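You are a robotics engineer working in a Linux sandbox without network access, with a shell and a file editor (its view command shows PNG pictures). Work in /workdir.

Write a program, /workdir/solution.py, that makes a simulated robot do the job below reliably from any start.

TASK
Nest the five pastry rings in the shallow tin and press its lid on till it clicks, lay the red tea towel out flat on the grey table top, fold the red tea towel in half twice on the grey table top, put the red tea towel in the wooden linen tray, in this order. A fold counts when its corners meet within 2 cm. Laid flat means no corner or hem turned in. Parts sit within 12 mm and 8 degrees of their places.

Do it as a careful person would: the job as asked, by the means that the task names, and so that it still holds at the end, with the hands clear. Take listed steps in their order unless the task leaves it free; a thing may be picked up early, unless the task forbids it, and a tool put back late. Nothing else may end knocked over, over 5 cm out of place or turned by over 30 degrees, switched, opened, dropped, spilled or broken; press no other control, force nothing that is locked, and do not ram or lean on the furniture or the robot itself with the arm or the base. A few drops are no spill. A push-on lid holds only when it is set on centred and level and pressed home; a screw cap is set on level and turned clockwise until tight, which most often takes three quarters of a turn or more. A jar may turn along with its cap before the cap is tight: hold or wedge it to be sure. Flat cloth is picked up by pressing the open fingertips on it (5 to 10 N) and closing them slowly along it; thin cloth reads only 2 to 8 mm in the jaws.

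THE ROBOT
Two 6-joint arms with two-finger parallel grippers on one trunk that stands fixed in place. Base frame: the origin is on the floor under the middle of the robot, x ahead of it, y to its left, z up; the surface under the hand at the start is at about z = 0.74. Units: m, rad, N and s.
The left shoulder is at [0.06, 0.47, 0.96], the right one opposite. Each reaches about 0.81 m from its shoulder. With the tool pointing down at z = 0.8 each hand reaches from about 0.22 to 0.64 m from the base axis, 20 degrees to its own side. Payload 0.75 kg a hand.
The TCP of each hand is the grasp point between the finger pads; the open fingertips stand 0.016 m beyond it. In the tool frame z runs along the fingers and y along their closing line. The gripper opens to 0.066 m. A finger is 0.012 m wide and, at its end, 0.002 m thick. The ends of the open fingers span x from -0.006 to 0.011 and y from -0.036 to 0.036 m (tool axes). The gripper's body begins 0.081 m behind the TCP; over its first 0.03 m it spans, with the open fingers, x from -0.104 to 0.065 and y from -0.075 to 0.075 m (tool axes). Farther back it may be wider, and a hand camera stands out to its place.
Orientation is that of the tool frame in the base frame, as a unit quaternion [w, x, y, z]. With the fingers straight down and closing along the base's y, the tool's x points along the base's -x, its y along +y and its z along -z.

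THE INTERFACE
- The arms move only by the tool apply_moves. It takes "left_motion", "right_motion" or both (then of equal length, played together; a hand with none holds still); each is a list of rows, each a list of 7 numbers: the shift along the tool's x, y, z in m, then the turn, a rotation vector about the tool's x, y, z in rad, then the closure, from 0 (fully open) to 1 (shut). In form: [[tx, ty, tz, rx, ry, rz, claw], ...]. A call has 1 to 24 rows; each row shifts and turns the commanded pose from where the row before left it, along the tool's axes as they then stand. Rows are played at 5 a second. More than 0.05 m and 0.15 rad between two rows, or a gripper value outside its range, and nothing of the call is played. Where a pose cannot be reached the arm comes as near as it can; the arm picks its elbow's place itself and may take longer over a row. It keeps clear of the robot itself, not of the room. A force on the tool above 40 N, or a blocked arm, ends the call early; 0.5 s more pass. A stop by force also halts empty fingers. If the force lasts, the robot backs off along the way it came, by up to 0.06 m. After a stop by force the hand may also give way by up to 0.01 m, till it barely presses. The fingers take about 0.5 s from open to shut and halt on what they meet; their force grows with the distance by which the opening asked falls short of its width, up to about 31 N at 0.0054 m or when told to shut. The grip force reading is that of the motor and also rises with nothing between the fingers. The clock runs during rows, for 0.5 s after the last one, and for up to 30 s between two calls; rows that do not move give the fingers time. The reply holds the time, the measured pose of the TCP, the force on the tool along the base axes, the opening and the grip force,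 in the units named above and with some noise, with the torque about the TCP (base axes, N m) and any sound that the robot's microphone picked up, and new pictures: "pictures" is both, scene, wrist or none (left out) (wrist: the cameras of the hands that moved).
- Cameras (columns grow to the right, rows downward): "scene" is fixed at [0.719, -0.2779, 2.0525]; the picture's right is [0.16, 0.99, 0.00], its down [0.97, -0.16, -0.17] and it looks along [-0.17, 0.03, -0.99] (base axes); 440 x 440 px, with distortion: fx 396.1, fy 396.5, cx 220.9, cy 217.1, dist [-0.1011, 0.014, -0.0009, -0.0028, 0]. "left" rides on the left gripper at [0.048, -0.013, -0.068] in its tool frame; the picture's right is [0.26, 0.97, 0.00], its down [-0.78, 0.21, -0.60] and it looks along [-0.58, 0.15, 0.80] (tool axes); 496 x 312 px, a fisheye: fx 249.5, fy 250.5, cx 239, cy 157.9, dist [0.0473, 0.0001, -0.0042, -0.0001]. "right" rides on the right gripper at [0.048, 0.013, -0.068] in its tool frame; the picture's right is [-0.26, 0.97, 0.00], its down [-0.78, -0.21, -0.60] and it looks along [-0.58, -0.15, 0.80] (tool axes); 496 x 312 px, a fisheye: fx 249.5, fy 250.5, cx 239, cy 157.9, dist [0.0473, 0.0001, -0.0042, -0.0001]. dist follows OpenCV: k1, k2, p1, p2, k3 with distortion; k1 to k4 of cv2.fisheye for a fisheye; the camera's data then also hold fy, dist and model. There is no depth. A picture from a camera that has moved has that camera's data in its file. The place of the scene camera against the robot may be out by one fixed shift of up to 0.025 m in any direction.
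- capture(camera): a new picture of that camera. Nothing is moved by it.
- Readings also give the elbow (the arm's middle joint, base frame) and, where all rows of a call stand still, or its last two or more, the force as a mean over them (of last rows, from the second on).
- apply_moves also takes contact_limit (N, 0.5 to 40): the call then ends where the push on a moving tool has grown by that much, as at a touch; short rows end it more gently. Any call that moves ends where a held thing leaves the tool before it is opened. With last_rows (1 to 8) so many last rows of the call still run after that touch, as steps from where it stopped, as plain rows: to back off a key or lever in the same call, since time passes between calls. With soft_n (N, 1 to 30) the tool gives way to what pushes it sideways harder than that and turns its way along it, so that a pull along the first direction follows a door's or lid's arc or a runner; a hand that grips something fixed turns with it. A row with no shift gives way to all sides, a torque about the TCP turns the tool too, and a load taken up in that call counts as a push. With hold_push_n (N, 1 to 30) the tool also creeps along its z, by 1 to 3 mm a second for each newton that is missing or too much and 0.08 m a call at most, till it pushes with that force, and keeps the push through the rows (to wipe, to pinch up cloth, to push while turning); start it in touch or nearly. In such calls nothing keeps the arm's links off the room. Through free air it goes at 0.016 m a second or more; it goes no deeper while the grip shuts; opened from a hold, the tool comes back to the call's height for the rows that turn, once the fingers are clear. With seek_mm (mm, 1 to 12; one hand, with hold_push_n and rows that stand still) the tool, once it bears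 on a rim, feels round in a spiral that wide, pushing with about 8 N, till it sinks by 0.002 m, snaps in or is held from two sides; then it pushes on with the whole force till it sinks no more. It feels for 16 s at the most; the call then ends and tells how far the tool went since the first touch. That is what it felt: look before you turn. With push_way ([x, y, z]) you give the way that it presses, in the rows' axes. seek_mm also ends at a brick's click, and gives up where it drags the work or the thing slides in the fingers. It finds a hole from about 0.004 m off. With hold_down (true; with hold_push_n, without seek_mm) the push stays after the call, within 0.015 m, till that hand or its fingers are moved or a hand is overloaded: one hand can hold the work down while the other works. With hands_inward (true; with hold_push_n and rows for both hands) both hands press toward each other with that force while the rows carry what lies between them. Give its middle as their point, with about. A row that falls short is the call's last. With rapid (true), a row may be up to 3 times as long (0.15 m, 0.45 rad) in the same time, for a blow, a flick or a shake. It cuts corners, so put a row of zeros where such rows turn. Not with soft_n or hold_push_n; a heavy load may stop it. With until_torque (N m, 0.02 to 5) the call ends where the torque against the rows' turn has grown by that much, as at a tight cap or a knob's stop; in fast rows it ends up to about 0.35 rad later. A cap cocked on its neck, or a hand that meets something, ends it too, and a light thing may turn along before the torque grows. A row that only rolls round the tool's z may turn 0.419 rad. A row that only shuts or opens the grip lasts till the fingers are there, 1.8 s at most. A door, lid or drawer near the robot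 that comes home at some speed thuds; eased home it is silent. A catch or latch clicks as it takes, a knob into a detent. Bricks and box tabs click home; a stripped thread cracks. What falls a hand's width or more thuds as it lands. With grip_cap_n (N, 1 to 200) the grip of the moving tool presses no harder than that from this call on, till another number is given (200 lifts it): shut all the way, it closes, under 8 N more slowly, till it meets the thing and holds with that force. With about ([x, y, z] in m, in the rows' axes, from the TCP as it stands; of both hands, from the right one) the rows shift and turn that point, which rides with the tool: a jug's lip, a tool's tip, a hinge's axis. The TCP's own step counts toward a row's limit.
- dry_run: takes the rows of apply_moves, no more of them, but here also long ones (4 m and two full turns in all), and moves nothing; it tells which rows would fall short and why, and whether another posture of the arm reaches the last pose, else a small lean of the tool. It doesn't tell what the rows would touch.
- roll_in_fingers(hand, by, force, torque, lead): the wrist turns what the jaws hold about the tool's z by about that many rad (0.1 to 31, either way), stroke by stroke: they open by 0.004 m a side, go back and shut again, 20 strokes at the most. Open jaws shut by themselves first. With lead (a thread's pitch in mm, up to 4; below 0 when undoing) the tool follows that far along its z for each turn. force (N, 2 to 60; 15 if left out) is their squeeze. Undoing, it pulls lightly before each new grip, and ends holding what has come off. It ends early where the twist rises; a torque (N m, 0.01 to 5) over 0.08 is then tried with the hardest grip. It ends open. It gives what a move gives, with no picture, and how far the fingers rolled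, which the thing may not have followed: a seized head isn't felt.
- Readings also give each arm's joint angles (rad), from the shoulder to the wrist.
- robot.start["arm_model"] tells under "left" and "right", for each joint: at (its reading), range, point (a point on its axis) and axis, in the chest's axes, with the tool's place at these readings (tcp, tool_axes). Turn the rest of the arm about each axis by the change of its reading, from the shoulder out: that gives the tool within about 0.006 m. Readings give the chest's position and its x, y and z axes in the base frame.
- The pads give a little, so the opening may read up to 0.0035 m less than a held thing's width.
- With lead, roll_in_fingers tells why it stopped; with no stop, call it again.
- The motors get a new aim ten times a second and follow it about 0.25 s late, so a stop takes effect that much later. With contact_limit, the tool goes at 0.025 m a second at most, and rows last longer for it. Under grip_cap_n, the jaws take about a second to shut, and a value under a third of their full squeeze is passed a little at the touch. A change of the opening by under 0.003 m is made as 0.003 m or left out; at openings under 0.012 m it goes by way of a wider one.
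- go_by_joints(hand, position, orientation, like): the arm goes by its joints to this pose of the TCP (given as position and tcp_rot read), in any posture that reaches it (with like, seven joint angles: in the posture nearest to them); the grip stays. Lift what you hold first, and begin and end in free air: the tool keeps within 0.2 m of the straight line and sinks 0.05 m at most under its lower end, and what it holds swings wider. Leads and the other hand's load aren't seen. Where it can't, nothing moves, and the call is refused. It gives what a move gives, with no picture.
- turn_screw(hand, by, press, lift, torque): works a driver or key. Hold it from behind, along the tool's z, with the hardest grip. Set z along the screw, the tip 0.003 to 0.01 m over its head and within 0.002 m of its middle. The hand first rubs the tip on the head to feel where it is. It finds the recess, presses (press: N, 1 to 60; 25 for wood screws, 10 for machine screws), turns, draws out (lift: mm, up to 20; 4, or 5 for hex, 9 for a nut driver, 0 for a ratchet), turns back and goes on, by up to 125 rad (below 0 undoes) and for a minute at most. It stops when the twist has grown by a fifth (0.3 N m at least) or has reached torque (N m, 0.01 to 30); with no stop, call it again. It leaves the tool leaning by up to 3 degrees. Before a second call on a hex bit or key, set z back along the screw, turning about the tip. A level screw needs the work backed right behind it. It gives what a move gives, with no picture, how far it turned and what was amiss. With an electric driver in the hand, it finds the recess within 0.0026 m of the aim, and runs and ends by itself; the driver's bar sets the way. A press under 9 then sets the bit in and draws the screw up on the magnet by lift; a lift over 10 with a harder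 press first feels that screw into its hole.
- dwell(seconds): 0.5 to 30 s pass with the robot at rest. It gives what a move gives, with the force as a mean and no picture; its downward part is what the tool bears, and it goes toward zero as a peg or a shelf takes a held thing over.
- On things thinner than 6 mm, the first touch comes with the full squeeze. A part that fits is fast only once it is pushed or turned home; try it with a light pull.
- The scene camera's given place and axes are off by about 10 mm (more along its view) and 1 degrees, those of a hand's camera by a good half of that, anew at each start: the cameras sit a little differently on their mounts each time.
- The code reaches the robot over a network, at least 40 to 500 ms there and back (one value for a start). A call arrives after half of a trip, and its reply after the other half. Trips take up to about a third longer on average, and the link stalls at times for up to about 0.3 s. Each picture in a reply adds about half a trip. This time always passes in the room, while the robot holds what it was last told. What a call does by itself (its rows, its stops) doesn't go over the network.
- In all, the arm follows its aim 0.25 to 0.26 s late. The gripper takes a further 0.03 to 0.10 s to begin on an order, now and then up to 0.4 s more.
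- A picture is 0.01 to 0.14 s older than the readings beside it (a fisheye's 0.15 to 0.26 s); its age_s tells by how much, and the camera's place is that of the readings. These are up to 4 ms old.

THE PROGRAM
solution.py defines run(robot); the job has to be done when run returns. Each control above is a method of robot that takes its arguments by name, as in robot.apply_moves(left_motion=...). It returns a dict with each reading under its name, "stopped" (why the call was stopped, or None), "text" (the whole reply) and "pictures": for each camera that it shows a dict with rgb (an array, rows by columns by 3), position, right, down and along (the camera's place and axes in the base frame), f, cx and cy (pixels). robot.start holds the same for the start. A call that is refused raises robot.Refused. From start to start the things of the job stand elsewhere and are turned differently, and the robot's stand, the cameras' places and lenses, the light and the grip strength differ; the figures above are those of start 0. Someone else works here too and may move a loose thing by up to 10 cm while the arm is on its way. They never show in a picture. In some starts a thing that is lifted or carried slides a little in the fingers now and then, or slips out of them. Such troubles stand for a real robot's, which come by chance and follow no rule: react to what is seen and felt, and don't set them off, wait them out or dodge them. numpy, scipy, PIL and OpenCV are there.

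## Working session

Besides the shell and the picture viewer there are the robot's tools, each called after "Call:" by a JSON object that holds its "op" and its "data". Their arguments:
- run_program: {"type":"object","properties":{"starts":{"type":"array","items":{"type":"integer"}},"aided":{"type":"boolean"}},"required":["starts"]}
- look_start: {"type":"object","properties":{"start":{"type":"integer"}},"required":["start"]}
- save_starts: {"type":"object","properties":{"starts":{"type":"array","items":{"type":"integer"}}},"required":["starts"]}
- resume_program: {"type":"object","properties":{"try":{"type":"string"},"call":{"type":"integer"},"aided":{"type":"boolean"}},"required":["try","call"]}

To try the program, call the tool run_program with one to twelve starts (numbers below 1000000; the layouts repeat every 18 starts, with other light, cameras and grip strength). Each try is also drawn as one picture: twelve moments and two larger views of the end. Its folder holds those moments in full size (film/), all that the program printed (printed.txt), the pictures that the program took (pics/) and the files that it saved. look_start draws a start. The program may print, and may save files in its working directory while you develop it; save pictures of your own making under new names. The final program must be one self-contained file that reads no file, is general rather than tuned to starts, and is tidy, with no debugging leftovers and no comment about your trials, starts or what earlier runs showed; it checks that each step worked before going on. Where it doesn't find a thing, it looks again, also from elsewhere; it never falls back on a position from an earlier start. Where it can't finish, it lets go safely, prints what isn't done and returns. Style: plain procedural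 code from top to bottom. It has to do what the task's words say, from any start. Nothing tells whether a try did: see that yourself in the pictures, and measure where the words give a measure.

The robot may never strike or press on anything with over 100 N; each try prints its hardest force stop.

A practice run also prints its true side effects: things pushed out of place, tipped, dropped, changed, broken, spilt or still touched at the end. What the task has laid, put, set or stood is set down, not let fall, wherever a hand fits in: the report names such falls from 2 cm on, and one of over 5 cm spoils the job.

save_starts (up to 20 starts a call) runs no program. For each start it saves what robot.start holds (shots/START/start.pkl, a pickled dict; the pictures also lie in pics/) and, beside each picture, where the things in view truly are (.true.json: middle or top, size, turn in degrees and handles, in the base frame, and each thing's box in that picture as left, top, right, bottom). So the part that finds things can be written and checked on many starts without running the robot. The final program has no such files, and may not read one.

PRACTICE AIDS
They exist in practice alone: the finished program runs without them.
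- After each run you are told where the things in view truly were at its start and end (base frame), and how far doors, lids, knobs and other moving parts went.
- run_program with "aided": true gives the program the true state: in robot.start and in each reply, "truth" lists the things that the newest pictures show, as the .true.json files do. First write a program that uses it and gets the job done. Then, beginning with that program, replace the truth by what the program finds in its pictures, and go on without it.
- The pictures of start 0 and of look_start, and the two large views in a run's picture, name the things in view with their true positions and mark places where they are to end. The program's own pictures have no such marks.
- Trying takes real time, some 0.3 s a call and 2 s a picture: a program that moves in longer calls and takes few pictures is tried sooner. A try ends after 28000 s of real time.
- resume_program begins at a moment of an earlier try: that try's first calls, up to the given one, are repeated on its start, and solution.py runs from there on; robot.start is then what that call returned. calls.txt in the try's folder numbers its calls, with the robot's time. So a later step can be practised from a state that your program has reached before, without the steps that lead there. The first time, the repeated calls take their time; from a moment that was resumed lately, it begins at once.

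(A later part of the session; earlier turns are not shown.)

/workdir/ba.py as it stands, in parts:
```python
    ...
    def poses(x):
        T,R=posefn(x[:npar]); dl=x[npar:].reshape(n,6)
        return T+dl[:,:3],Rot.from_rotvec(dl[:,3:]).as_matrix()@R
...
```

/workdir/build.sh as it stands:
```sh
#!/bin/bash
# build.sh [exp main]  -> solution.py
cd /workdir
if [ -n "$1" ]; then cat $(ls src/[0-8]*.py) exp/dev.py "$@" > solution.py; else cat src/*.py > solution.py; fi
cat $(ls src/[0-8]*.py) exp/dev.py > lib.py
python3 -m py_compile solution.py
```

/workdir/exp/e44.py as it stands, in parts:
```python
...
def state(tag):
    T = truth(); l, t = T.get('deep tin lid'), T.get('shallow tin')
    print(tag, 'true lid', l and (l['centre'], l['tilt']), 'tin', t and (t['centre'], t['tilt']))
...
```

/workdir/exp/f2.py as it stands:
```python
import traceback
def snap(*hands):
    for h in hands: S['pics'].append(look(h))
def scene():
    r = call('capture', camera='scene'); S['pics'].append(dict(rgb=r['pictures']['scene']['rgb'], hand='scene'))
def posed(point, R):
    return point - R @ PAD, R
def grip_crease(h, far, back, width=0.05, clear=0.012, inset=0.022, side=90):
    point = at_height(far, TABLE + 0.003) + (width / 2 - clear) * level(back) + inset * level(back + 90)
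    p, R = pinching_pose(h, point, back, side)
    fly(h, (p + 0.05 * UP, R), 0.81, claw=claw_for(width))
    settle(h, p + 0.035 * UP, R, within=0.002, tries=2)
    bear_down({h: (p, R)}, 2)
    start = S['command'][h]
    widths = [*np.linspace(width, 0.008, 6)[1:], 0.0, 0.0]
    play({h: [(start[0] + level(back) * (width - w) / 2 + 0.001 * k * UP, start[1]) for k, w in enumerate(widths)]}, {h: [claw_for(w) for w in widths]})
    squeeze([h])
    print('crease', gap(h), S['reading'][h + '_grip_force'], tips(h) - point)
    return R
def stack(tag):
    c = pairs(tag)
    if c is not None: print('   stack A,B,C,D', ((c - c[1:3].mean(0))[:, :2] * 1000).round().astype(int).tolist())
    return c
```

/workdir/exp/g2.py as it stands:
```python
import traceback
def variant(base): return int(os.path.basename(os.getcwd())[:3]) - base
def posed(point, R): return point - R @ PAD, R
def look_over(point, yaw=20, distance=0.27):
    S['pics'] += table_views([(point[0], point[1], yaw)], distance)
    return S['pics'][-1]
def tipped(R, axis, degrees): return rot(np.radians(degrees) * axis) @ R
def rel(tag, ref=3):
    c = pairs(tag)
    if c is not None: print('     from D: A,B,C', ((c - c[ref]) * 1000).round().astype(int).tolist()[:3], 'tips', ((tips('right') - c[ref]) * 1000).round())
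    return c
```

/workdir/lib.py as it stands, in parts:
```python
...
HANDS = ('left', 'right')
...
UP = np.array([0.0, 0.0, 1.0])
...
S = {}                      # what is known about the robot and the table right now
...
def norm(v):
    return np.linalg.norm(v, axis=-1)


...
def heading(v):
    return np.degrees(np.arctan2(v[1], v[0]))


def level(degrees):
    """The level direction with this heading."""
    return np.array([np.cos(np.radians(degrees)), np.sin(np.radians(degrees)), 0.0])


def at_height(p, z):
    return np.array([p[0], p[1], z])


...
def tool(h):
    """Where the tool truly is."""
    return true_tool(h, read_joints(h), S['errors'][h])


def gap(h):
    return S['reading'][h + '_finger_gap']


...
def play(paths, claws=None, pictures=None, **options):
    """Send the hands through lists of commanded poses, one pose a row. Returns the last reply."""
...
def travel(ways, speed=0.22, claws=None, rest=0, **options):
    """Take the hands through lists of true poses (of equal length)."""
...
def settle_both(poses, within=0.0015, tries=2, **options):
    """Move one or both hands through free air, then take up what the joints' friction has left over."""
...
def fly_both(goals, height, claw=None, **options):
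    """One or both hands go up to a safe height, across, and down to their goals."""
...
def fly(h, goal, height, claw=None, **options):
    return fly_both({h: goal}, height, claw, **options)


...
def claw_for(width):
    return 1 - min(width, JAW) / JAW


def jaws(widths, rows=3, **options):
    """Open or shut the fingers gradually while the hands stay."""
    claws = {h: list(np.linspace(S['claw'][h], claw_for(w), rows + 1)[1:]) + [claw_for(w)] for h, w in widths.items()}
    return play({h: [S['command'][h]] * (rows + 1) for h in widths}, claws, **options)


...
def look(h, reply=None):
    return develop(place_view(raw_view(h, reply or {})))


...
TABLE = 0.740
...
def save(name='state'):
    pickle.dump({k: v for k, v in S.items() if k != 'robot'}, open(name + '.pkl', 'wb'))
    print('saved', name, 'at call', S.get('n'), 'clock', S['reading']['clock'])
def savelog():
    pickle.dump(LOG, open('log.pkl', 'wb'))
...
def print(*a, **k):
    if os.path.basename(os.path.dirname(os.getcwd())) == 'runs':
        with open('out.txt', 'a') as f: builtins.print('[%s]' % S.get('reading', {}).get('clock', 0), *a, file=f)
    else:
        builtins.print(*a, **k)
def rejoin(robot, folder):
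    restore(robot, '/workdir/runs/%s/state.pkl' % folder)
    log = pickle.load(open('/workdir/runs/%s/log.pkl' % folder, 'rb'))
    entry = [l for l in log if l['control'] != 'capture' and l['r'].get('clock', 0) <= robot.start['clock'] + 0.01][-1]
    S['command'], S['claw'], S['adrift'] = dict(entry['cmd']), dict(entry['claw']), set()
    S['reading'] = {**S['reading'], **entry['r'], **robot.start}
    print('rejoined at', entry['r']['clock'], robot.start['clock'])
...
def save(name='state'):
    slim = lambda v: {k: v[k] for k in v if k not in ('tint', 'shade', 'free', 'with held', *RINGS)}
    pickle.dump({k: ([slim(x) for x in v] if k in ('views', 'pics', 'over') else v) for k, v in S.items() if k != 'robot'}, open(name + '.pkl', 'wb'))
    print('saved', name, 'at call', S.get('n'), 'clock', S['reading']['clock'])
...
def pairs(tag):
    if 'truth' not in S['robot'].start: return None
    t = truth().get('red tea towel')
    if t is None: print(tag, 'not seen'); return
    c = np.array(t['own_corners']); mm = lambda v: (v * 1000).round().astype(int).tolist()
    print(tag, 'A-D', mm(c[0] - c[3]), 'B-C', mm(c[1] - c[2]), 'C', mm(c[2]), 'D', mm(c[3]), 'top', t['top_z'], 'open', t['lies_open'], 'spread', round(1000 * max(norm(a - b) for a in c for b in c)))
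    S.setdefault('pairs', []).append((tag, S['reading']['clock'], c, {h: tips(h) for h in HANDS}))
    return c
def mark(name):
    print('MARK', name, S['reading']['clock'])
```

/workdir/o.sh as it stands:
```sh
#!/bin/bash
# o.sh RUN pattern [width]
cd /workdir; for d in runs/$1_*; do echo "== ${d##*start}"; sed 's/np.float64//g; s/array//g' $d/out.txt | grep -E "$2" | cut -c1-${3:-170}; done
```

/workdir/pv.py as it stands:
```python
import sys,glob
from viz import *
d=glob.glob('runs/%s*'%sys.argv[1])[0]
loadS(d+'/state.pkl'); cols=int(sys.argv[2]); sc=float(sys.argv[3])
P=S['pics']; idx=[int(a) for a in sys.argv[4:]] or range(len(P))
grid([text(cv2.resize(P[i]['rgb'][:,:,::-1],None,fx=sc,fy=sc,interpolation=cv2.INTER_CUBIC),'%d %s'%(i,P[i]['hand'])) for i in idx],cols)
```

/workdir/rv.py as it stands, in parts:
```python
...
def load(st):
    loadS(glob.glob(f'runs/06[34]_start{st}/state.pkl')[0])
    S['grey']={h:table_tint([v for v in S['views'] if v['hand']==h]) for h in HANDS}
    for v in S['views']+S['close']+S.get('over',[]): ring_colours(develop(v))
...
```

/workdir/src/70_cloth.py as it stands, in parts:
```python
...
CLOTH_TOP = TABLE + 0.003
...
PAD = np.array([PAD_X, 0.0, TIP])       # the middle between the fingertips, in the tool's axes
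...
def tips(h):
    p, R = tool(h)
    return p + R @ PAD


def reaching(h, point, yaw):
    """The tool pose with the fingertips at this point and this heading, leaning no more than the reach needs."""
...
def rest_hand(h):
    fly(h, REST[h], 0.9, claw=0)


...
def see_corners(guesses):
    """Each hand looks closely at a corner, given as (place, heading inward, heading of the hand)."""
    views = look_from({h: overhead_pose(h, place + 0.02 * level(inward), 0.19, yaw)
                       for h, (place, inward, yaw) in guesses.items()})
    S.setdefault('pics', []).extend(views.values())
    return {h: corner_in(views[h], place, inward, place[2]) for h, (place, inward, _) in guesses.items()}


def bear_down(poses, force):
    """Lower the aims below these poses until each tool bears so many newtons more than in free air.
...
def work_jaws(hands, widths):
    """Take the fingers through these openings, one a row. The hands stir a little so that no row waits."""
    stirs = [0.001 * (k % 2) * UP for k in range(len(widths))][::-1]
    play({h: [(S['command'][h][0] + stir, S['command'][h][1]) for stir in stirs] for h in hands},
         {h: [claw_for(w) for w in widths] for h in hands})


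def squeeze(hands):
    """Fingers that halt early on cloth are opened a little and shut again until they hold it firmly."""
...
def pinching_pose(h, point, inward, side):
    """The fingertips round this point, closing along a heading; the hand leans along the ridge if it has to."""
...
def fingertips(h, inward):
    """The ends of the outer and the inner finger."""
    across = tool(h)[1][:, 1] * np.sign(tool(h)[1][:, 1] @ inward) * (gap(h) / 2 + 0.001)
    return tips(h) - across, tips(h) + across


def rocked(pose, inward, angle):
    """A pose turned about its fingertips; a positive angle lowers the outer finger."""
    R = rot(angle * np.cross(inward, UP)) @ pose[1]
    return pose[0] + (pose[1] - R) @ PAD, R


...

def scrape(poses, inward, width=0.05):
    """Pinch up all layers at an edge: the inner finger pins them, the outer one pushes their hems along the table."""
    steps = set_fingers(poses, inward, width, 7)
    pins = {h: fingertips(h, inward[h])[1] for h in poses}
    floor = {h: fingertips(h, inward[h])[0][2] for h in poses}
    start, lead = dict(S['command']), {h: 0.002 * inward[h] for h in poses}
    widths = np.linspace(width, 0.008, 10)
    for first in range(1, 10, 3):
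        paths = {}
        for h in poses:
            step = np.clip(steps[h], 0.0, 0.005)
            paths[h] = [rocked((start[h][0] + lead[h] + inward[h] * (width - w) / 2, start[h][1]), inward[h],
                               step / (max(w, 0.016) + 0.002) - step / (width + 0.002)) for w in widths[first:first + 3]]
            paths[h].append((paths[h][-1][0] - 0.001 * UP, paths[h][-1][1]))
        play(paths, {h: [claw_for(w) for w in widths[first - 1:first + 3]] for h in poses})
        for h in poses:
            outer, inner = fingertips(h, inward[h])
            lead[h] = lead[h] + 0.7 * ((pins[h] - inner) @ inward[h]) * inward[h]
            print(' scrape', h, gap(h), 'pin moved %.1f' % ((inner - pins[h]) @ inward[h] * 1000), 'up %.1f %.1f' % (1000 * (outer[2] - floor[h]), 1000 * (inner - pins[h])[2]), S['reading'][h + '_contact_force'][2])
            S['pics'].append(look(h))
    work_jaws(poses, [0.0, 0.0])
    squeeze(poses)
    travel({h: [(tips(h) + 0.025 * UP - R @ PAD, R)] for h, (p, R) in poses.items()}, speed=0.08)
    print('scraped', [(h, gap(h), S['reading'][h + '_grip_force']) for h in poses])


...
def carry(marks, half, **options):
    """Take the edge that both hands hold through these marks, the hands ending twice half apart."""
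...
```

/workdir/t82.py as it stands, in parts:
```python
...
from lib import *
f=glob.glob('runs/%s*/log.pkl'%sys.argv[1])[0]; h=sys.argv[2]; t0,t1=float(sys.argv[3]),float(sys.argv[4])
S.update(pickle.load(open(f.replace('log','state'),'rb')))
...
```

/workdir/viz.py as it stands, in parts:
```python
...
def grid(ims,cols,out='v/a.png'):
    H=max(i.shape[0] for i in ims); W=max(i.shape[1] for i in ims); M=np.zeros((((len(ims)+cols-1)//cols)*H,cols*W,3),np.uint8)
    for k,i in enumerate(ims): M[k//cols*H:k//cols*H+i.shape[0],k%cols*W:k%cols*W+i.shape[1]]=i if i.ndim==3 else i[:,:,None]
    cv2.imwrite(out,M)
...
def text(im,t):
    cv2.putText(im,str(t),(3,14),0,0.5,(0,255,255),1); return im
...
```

```bash
cd /workdir; cat > pm.py <<'E'
import sys,glob,pickle
from viz import *
cols=int(sys.argv[1]); sc=float(sys.argv[2]); idx=[int(a) for a in sys.argv[3].split(',')]; ims=[]
for r in sys.argv[4:]:
  for d in sorted(glob.glob('runs/%s*'%r)):
    P=pickle.load(open(d+'/state.pkl','rb'))['pics']
    for i in idx:
        im=P[i]['rgb'][:312,:,::-1] if -len(P)<=i<len(P) else np.zeros((312,496,3),np.uint8)
        ims.append(text(cv2.resize(im,None,fx=sc,fy=sc,interpolation=cv2.INTER_AREA),'%s %d'%(d[5:].replace('_start','/'),i)))
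grid(ims,cols)
E
for r in 078 079 080 081; do ./o.sh $r 'from D|short' 120; done; python3 pm.py 4 0.8 0,1,-2,-1 078 079 080 081
```

```text
== 47
[114.2]      from D: A,B,C [[-10, 3, 1], [-5, -284, 61], [-6, -287, 29]] tips [   8. -288.   26.]
[117.8]      from D: A,B,C [[-9, 3, 2], [-6, -71, 53], [-6, -75, 20]] tips [  8. -76.  17.]
[119.4]      from D: A,B,C [[-10, 3, 2], [-8, -76, 53], [-8, -76, 19]] tips [  7. -75.  16.]
[121.6]      from D: A,B,C [[-10, 5, 1], [-12, -40, 36], [-10, -50, 6]] tips [  1. -51.   9.]
[126.0]      from D: A,B,C [[-29, 2, 5], [-8, -4, 34], [-18, -16, 8]] tips [  1. -19.  87.]
== 47
[114.2]      from D: A,B,C [[-10, 3, 1], [-5, -284, 61], [-6, -287, 29]] tips [   8. -288.   26.]
[117.8]      from D: A,B,C [[-10, 4, 2], [-7, -68, 75], [-8, -72, 42]] tips [  7. -73.  39.]
[119.6]      from D: A,B,C [[-10, 4, 2], [-34, -89, 31], [-17, -97, 38]] tips [  7. -72.  39.]
[122.2]      from D: A,B,C [[-10, 4, 2], [-27, -44, 22], [-31, -75, 2]] tips [  5. -74. 116.]
== 47
[114.2]      from D: A,B,C [[-10, 3, 1], [-5, -284, 61], [-6, -287, 29]] tips [   8. -288.   26.]
[117.8]      from D: A,B,C [[-10, 3, 2], [-6, -71, 53], [-6, -75, 20]] tips [  8. -76.  17.]
[120.2]      from D: A,B,C [[-10, 4, 2], [-5, -77, 56], [-8, -75, 20]] tips [  7. -75.  17.]
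[122.3]      from D: A,B,C [[-14, 0, 1], [-2, -53, 42], [-12, -54, 5]] tips [  3. -56.   5.]
[127.0]      from D: A,B,C [[-13, 21, 10], [-2, -15, 105], [-16, -14, 70]] tips [ -3. -17.  77.]
== 47
[114.2]      from D: A,B,C [[-10, 3, 1], [-5, -284, 61], [-6, -287, 29]] tips [   8. -288.   26.]
[117.8]      from D: A,B,C [[-10, 4, 2], [-7, -63, 58], [-7, -67, 25]] tips [  7. -68.  22.]
[119.6]      from D: A,B,C [[-10, 4, 2], [-30, -73, 35], [-19, -77, 14]] tips [  7. -68.  22.]
[121.8]      from D: A,B,C [[-10, 4, 2], [-3, -37, 38], [-5, -55, 22]] tips [  9. -28.  10.]
[129.5] a move fell short: ['row 6 (row 6: joint 2 at its end (1 is at the shoulder); short by 0.004 m and 0.0 rad)']
[131.8]      from D: A,B,C [[-6, -8, 0], [-8, -4, 105], [-4, -5, 101]] tips [ 3. -7. 89.]
```

View /workdir/v/a.png

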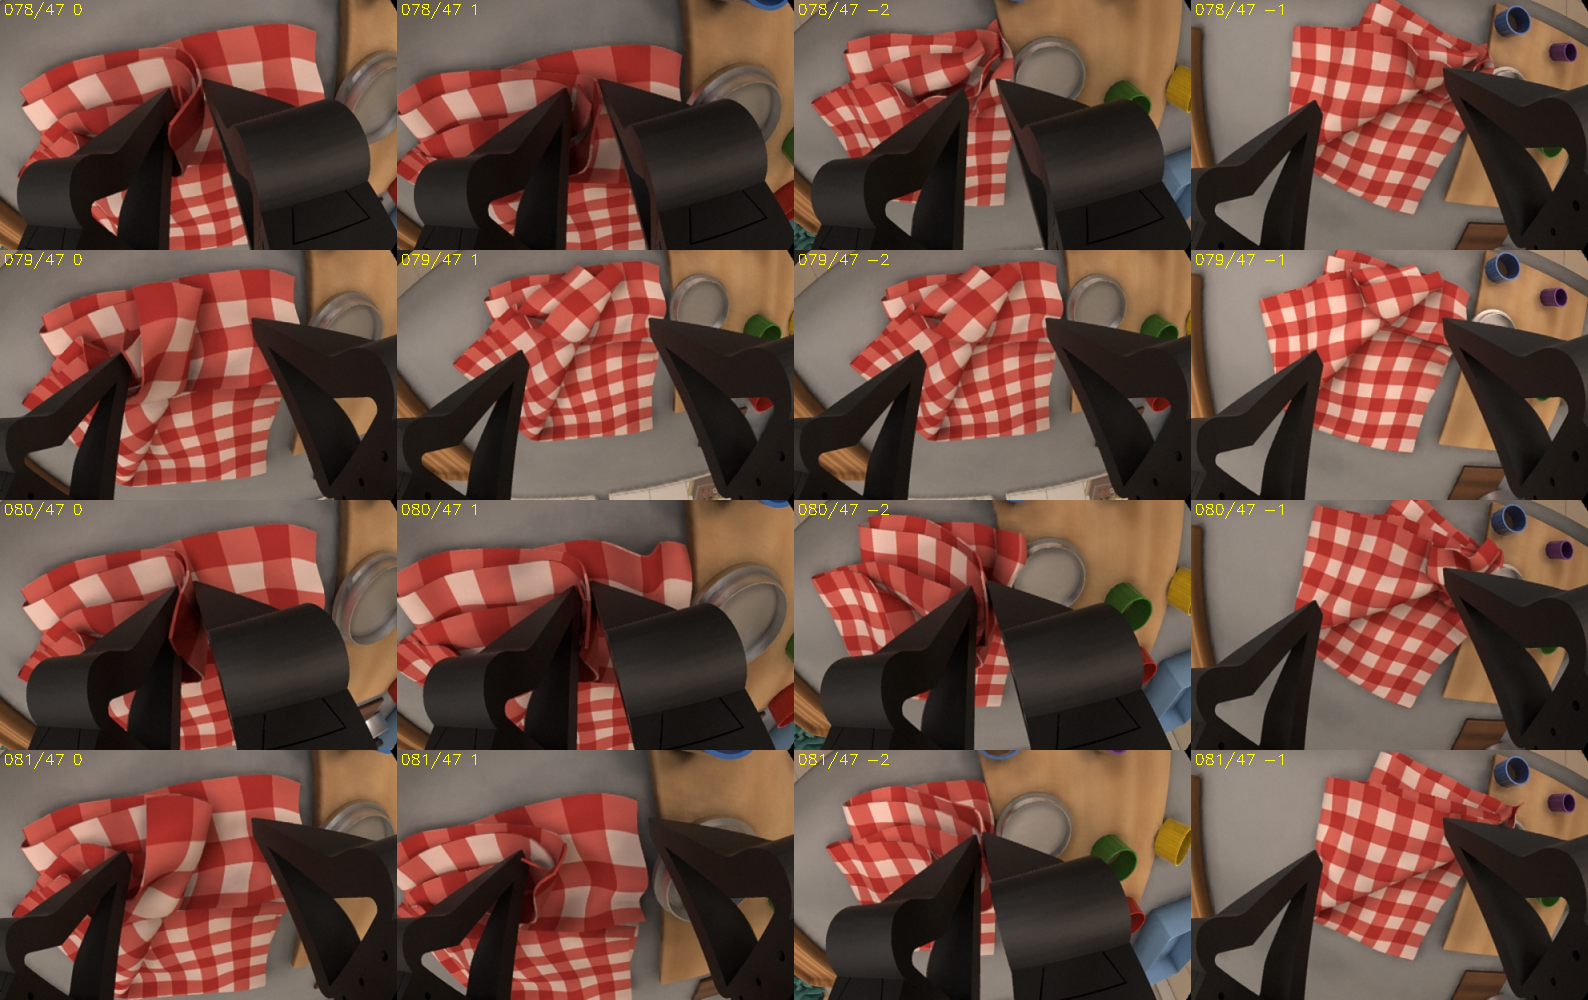

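```bash
cd /workdir
python3 - <<'E'
s=open('src/70_cloth.py').read()
s=s.replace("""        play(paths, {h: [claw_for(w) for w in widths[first - 1:first + 3]] for h in poses})
        for h in poses:
""","""        play(paths, {h: [claw_for(w) for w in widths[first - 1:first + 3]] for h in poses})
        if S['adrift']:
            break
        for h in poses:
""")
s=s.replace("""def scrape(poses, inward, width=0.05):""","""def scrape(poses, inward, width):""")
open('src/70_cloth.py','w').write(s)
E
cat >> exp/g2.py <<'E'
def set_fingers(poses, inward, width, force):
    def rock(angles):
        play({h: [rocked(S['command'][h], inward[h], angle)] for h, angle in angles.items()})
        return {h: np.array(fingertips(h, inward[h]))[:, 2] for h in poses}
    width = width if isinstance(width, dict) else {h: width for h in poses}
    S['claw'].update({h: claw_for(width[h]) for h in poses})
    fly_both({h: (p + 0.045 * UP, R) for h, (p, R) in poses.items()}, 0.81)
    settle_both({h: (p + 0.025 * UP, R) for h, (p, R) in poses.items()})
    bear_down(poses, force)
    on_outer = rock({h: 0.06 for h in poses})
    heights = rock({h: -0.12 for h in poses})
    steps = {h: heights[h][1] - on_outer[h][0] for h in poses}
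    for _ in range(4):
        misses = {h: (steps[h] + 0.0002 + heights[h][0] - heights[h][1]) / (width[h] + 0.002) for h in poses}
        if max(np.abs(list(misses.values()))) < 0.005:
            break
        heights = rock(misses)
    print('steps', {h: round(1000 * v, 1) for h, v in steps.items()}, 'off', [((tips(h) - p - R @ PAD) * 1000).round(1) for h, (p, R) in poses.items()])
    return steps
def scrape(poses, inward, width):
    steps = set_fingers(poses, inward, width, 7)
    snap(*poses)
    pins = {h: fingertips(h, inward[h])[1] for h in poses}
    floor = {h: fingertips(h, inward[h])[0][2] for h in poses}
    start, lead = dict(S['command']), {h: 0.003 * inward[h] for h in poses}
    widths = {h: np.linspace(width[h], 0.012, 11) for h in poses}
    for first in (1, 6):
        paths = {}
        for h in poses:
            step = np.clip(steps[h], 0.0, 0.005)
            paths[h] = [rocked((start[h][0] + lead[h] + inward[h] * (width[h] - w) / 2, start[h][1]), inward[h],
                               step / (max(w, 0.016) + 0.002) - step / (width[h] + 0.002)) for w in widths[h][first:first + 5]]
            paths[h].append((paths[h][-1][0] - 0.001 * UP, paths[h][-1][1]))
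        play(paths, {h: [claw_for(w) for w in widths[h][first - 1:first + 5]] for h in poses})
        for h in poses:
            outer, inner = fingertips(h, inward[h])
            lead[h] = lead[h] + 0.7 * ((pins[h] - inner) @ inward[h]) * inward[h]
            print(' scrape', h, gap(h), 'pin moved %.1f' % ((inner - pins[h]) @ inward[h] * 1000), 'up %.1f %.1f' % (1000 * (outer[2] - floor[h]), 1000 * (inner - pins[h])[2]), S['reading'][h + '_contact_force'][2])
        snap(*poses)
        if S['adrift']: break
    work_jaws(poses, [0.0, 0.0])
    squeeze(poses)
    S['adrift'].clear()
    travel({h: [(tips(h) + 0.025 * UP - R @ PAD, R)] for h, (p, R) in poses.items()}, speed=0.08)
    print('scraped', [(h, gap(h), S['reading'][h + '_grip_force']) for h in poses])
E
cat > exp/e59.py <<'E'
def second_fold(D, wl, wr):
    rest_hand('left')
    tip, way, score = see_corners({'right': (D, -45, 0)})['right']
    near = pinching_pose('right', at_height(tip, CLOTH_TOP) + (wr / 2 - 0.004) * level(way), way, 90)
    fly('right', (near[0] + [-0.01, -0.1, 0.06], near[1]), 0.81)
    far, inward, score2 = see_corners({'left': (D + [0.24, 0, 0.01], -135, -60)})['left']
    print('corners 2', tip, way, score, far, inward, score2)
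    S['facing'] = {'left': 0, 'right': 135}
    back = heading(tip - far)
    grip = at_height(far, CLOTH_TOP) + (wl / 2 - 0.008) * level(back) + 0.02 * level(back + 90)
    scrape({'left': pinching_pose('left', grip, back, 90), 'right': near}, {'left': level(back), 'right': level(way)}, {'left': wl, 'right': wr})
    pairs('scraped'); snap(*HANDS); mark('scraped')
    insets = {'left': [-(tips('left') - far) @ level(back - 90), (tips('left') - far) @ level(back)], 'right': [-(tips('right') - tip) @ level(back - 90), -(tips('right') - tip) @ level(back)]}
    half = norm((tips('left') - tips('right'))[:2]) / 2 + 0.002
    middle, x, y = (tips('left') + tips('right')) / 2, 0.23, S['lane'] + 0.03
    print('half', half, 'insets', insets)
    S['f2'] = insets, half, x, y
    carry([(middle[0], middle[1] - 0.04, TABLE + 0.15, -90), (middle[0] - 0.01, middle[1] - 0.09, TABLE + 0.39, -85),
           (0.31, y, TABLE + 0.39, 0), (x, y, TABLE + 0.37, 0), (x, y, TABLE + 0.345, 0)], half, rest=10)
    pairs('hang'); scene(); mark('hang')
    lay_second()
def lay_second():
    insets, half, x, y = S['f2']
    carry([(x + a, y, TABLE + z, 0) for a, z in ((0.04, 0.318), (0.09, 0.295), (0.14, 0.26), (0.2, 0.205), (0.26, 0.15), (0.31, 0.105))], half, speed=0.2)
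    pairs('half laid'); scene()
    reply = carry([(x + 0.25, y, TABLE + 0.125, 0), (x + 0.17, y, TABLE + 0.1, 0)], half, speed=0.15, rest=2, pictures='wrist')
    views = {h: look(h, reply) for h in HANDS}; S['pics'] += views.values()
    c = pairs('near')
    corner = (c[1] + c[2]) / 2
    goals = {'right': at_height(corner, TABLE + 0.03) + [insets['right'][0], insets['right'][1], 0]}
    goals['left'] = at_height(goals['right'], TABLE + 0.04) + [insets['left'][0] - insets['right'][0], 2 * half, 0]
    goals = {h: reaching(h, goals[h], S['facing'][h]) for h in HANDS}
    travel({h: [(p + [0.008, 0, 0.025], R), (p, R)] for h, (p, R) in goals.items()}, speed=0.08, rest=1)
    stack('over'); snap(*HANDS)
    jaws({'left': 0.066, 'right': 0.05}, rows=3)
    travel({h: [(tool(h)[0] + 0.09 * UP, tool(h)[1])] for h in HANDS}, speed=0.12)
    stack('fold 2'); rest_hand('left'); look_over(corner + [0.08, 0.1, 0], 0, 0.27); scene()
def run(robot):
    rejoin(robot, '075_start47'); S['pics'] = []; S['charts'] = []; S['limit'] = 300
    try:
        c = pairs('start')
        second_fold(at_height(c[3], CLOTH_TOP), 0.064, 0.054)
    except Exception:
        print(traceback.format_exc()[-600:])
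    save(); savelog()
E
./build.sh exp/f2.py exp/g2.py exp/e59.py
```

```text
(no output)
```

Call:
{"op": "resume_program", "data": {"try": "075_start47", "call": 48, "aided": true}}

```text
start 47: the program ran to its end; ended at 161 s after 52 calls; force stops 0; side effects: none; picture: runs/082_start47/film.png
truly, at the start (base frame, m): shallow tin middle [0.332, 0.1, 0.759], turned 13.0 degrees; purple pastry ring middle [0.261, 0.174, 0.767], turned -63.0 degrees; blue pastry ring middle [0.249, 0.092, 0.767], turned -169.0 degrees; green pastry ring middle [0.375, 0.183, 0.767], turned -49.0 degrees; yellow pastry ring middle [0.377, 0.275, 0.762], turned -71.0 degrees; red pastry ring middle [0.484, 0.217, 0.767], turned 163.0 degrees; deep tin lid middle [0.629, 0.218, 0.771], turned -122.0 degrees; red tea towel middle [0.437, -0.121, 0.757], its own corners [[0.315, -0.047, 0.77], [0.35, -0.241, 0.741], [0.578, -0.209, 0.755], [0.561, -0.054, 0.741]], 25% lying open; grey table top top [0.598, -0.123, 0.74], turned -90.0 degrees; linen tray top [0.441, -0.479, 0.746], turned -88.0 degrees; pastry board middle [0.363, 0.165, 0.746], turned -92.0 degrees; wooden linen tray middle [0.441, -0.479, 0.757], turned -88.0 degrees; wooden coaster middle [0.583, 0.167, 0.744], turned -92.0 degrees
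truly, at the end (base frame, m): shallow tin middle [0.332, 0.1, 0.759], turned 13.0 degrees; purple pastry ring middle [0.261, 0.174, 0.767], turned -63.0 degrees; blue pastry ring middle [0.249, 0.092, 0.767], turned -169.0 degrees; green pastry ring middle [0.375, 0.183, 0.767], turned -49.0 degrees; yellow pastry ring middle [0.377, 0.275, 0.762], turned -71.0 degrees; red pastry ring middle [0.484, 0.217, 0.767], turned 163.0 degrees; deep tin lid middle [0.629, 0.218, 0.771], turned -122.0 degrees; red tea towel middle [0.416, -0.106, 0.75], its own corners [[0.362, -0.202, 0.743], [0.432, -0.189, 0.744], [0.325, -0.211, 0.744], [0.355, -0.197, 0.76]], 23% lying open; grey table top top [0.598, -0.123, 0.74], turned -90.0 degrees; linen tray top [0.441, -0.479, 0.746], turned -88.0 degrees; pastry board middle [0.363, 0.165, 0.746], turned -92.0 degrees; wooden coaster middle [0.583, 0.167, 0.744], turned -92.0 degrees; wooden linen tray middle [0.441, -0.479, 0.757], turned -88.0 degrees; blue washing tub middle [0.651, 0.38, 0.772], turned -91.0 degrees
```

```bash
cd /workdir; ./o.sh 082 . 170; python3 pv.py 082 4 0.8
```

```text
== 47
[89.7] rejoined at 89.6 89.7
[89.7] start A-D [1, -1, 2] B-C [-2, 22, 1] C [281, -299, 741] D [297, 52, 741] top 0.766 open 0.48 spread 351
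[102.9] corners 2 [0.2992 0.0493 0.743 ] -50.36810034570622 0.8670392689749392 [0.5234 0.0438 0.753 ] -134.06930647584772 0.8630834333457681
[117.0] steps {'left': (2.1), 'right': (1.3)} off [([ 0.8, -1.1, -0. ]), ([ 0.7, -0.2, -0.9])]
[119.7]  scrape left 0.0365 pin moved -5.5 up 0.0 -0.3 11.6
[119.7]  scrape right 0.0328 pin moved -2.2 up -0.1 -0.2 13.7
[122.4]  scrape left 0.0123 pin moved -1.7 up 0.5 -0.3 14.4
[122.4]  scrape right 0.011 pin moved -3.3 up 0.4 -0.1 13.3
[128.4] scraped [('left', 0.003, 32.6), ('right', 0.0035, 33.1)]
[128.4] scraped A-D [-3, -1, -7] B-C [-3, 21, 1] C [287, -295, 741] D [327, 22, 778] top 0.804 open 0.43 spread 322
[128.4] MARK scraped 128.4
[128.4] half 0.07242829620706896 insets {'left': [(0.020606814307963118), (0.052250921376898046)], 'right': [(0.03210211164604416), (0.03165656833060751)]}
[131.5] a move fell short: ['row 9 (row 9: the arm would meet the other arm; short by 0.024 m and 0.017 rad)']
[131.5] hang A-D [-3, -1, -7] B-C [-2, 20, 1] C [282, -251, 741] D [324, -18, 910] top 0.937 open 0.33 spread 291
[131.5] MARK hang 131.5
[138.6] half laid A-D [3, -4, -8] B-C [106, 22, 1] C [326, -212, 744] D [526, -183, 865] top 0.892 open 0.31 spread 236
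[141.8] near A-D [2, -4, -7] B-C [106, 22, 0] C [325, -212, 745] D [386, -181, 858] top 0.895 open 0.23 spread 132
[144.8] over A-D [2, -3, -7] B-C [107, 22, 1] C [325, -211, 744] D [398, -160, 790] top 0.824 open 0.23 spread 109
[144.8]    stack A,B,C,D [[22, 37], [53, 11], [-53, -11], [20, 40]]
[149.2] a move fell short: ['row 7 (row 7: the arm is stretched; short by 0.007 m and 0.0 rad)']
[149.2] fold 2 A-D [7, -5, -17] B-C [107, 22, 0] C [325, -211, 744] D [355, -197, 760] top 0.795 open 0.23 spread 109
[149.2]    stack A,B,C,D [[-17, -2], [53, 11], [-53, -11], [-24, 3]]
[160.4] saved state at call 163 clock 160.4
```

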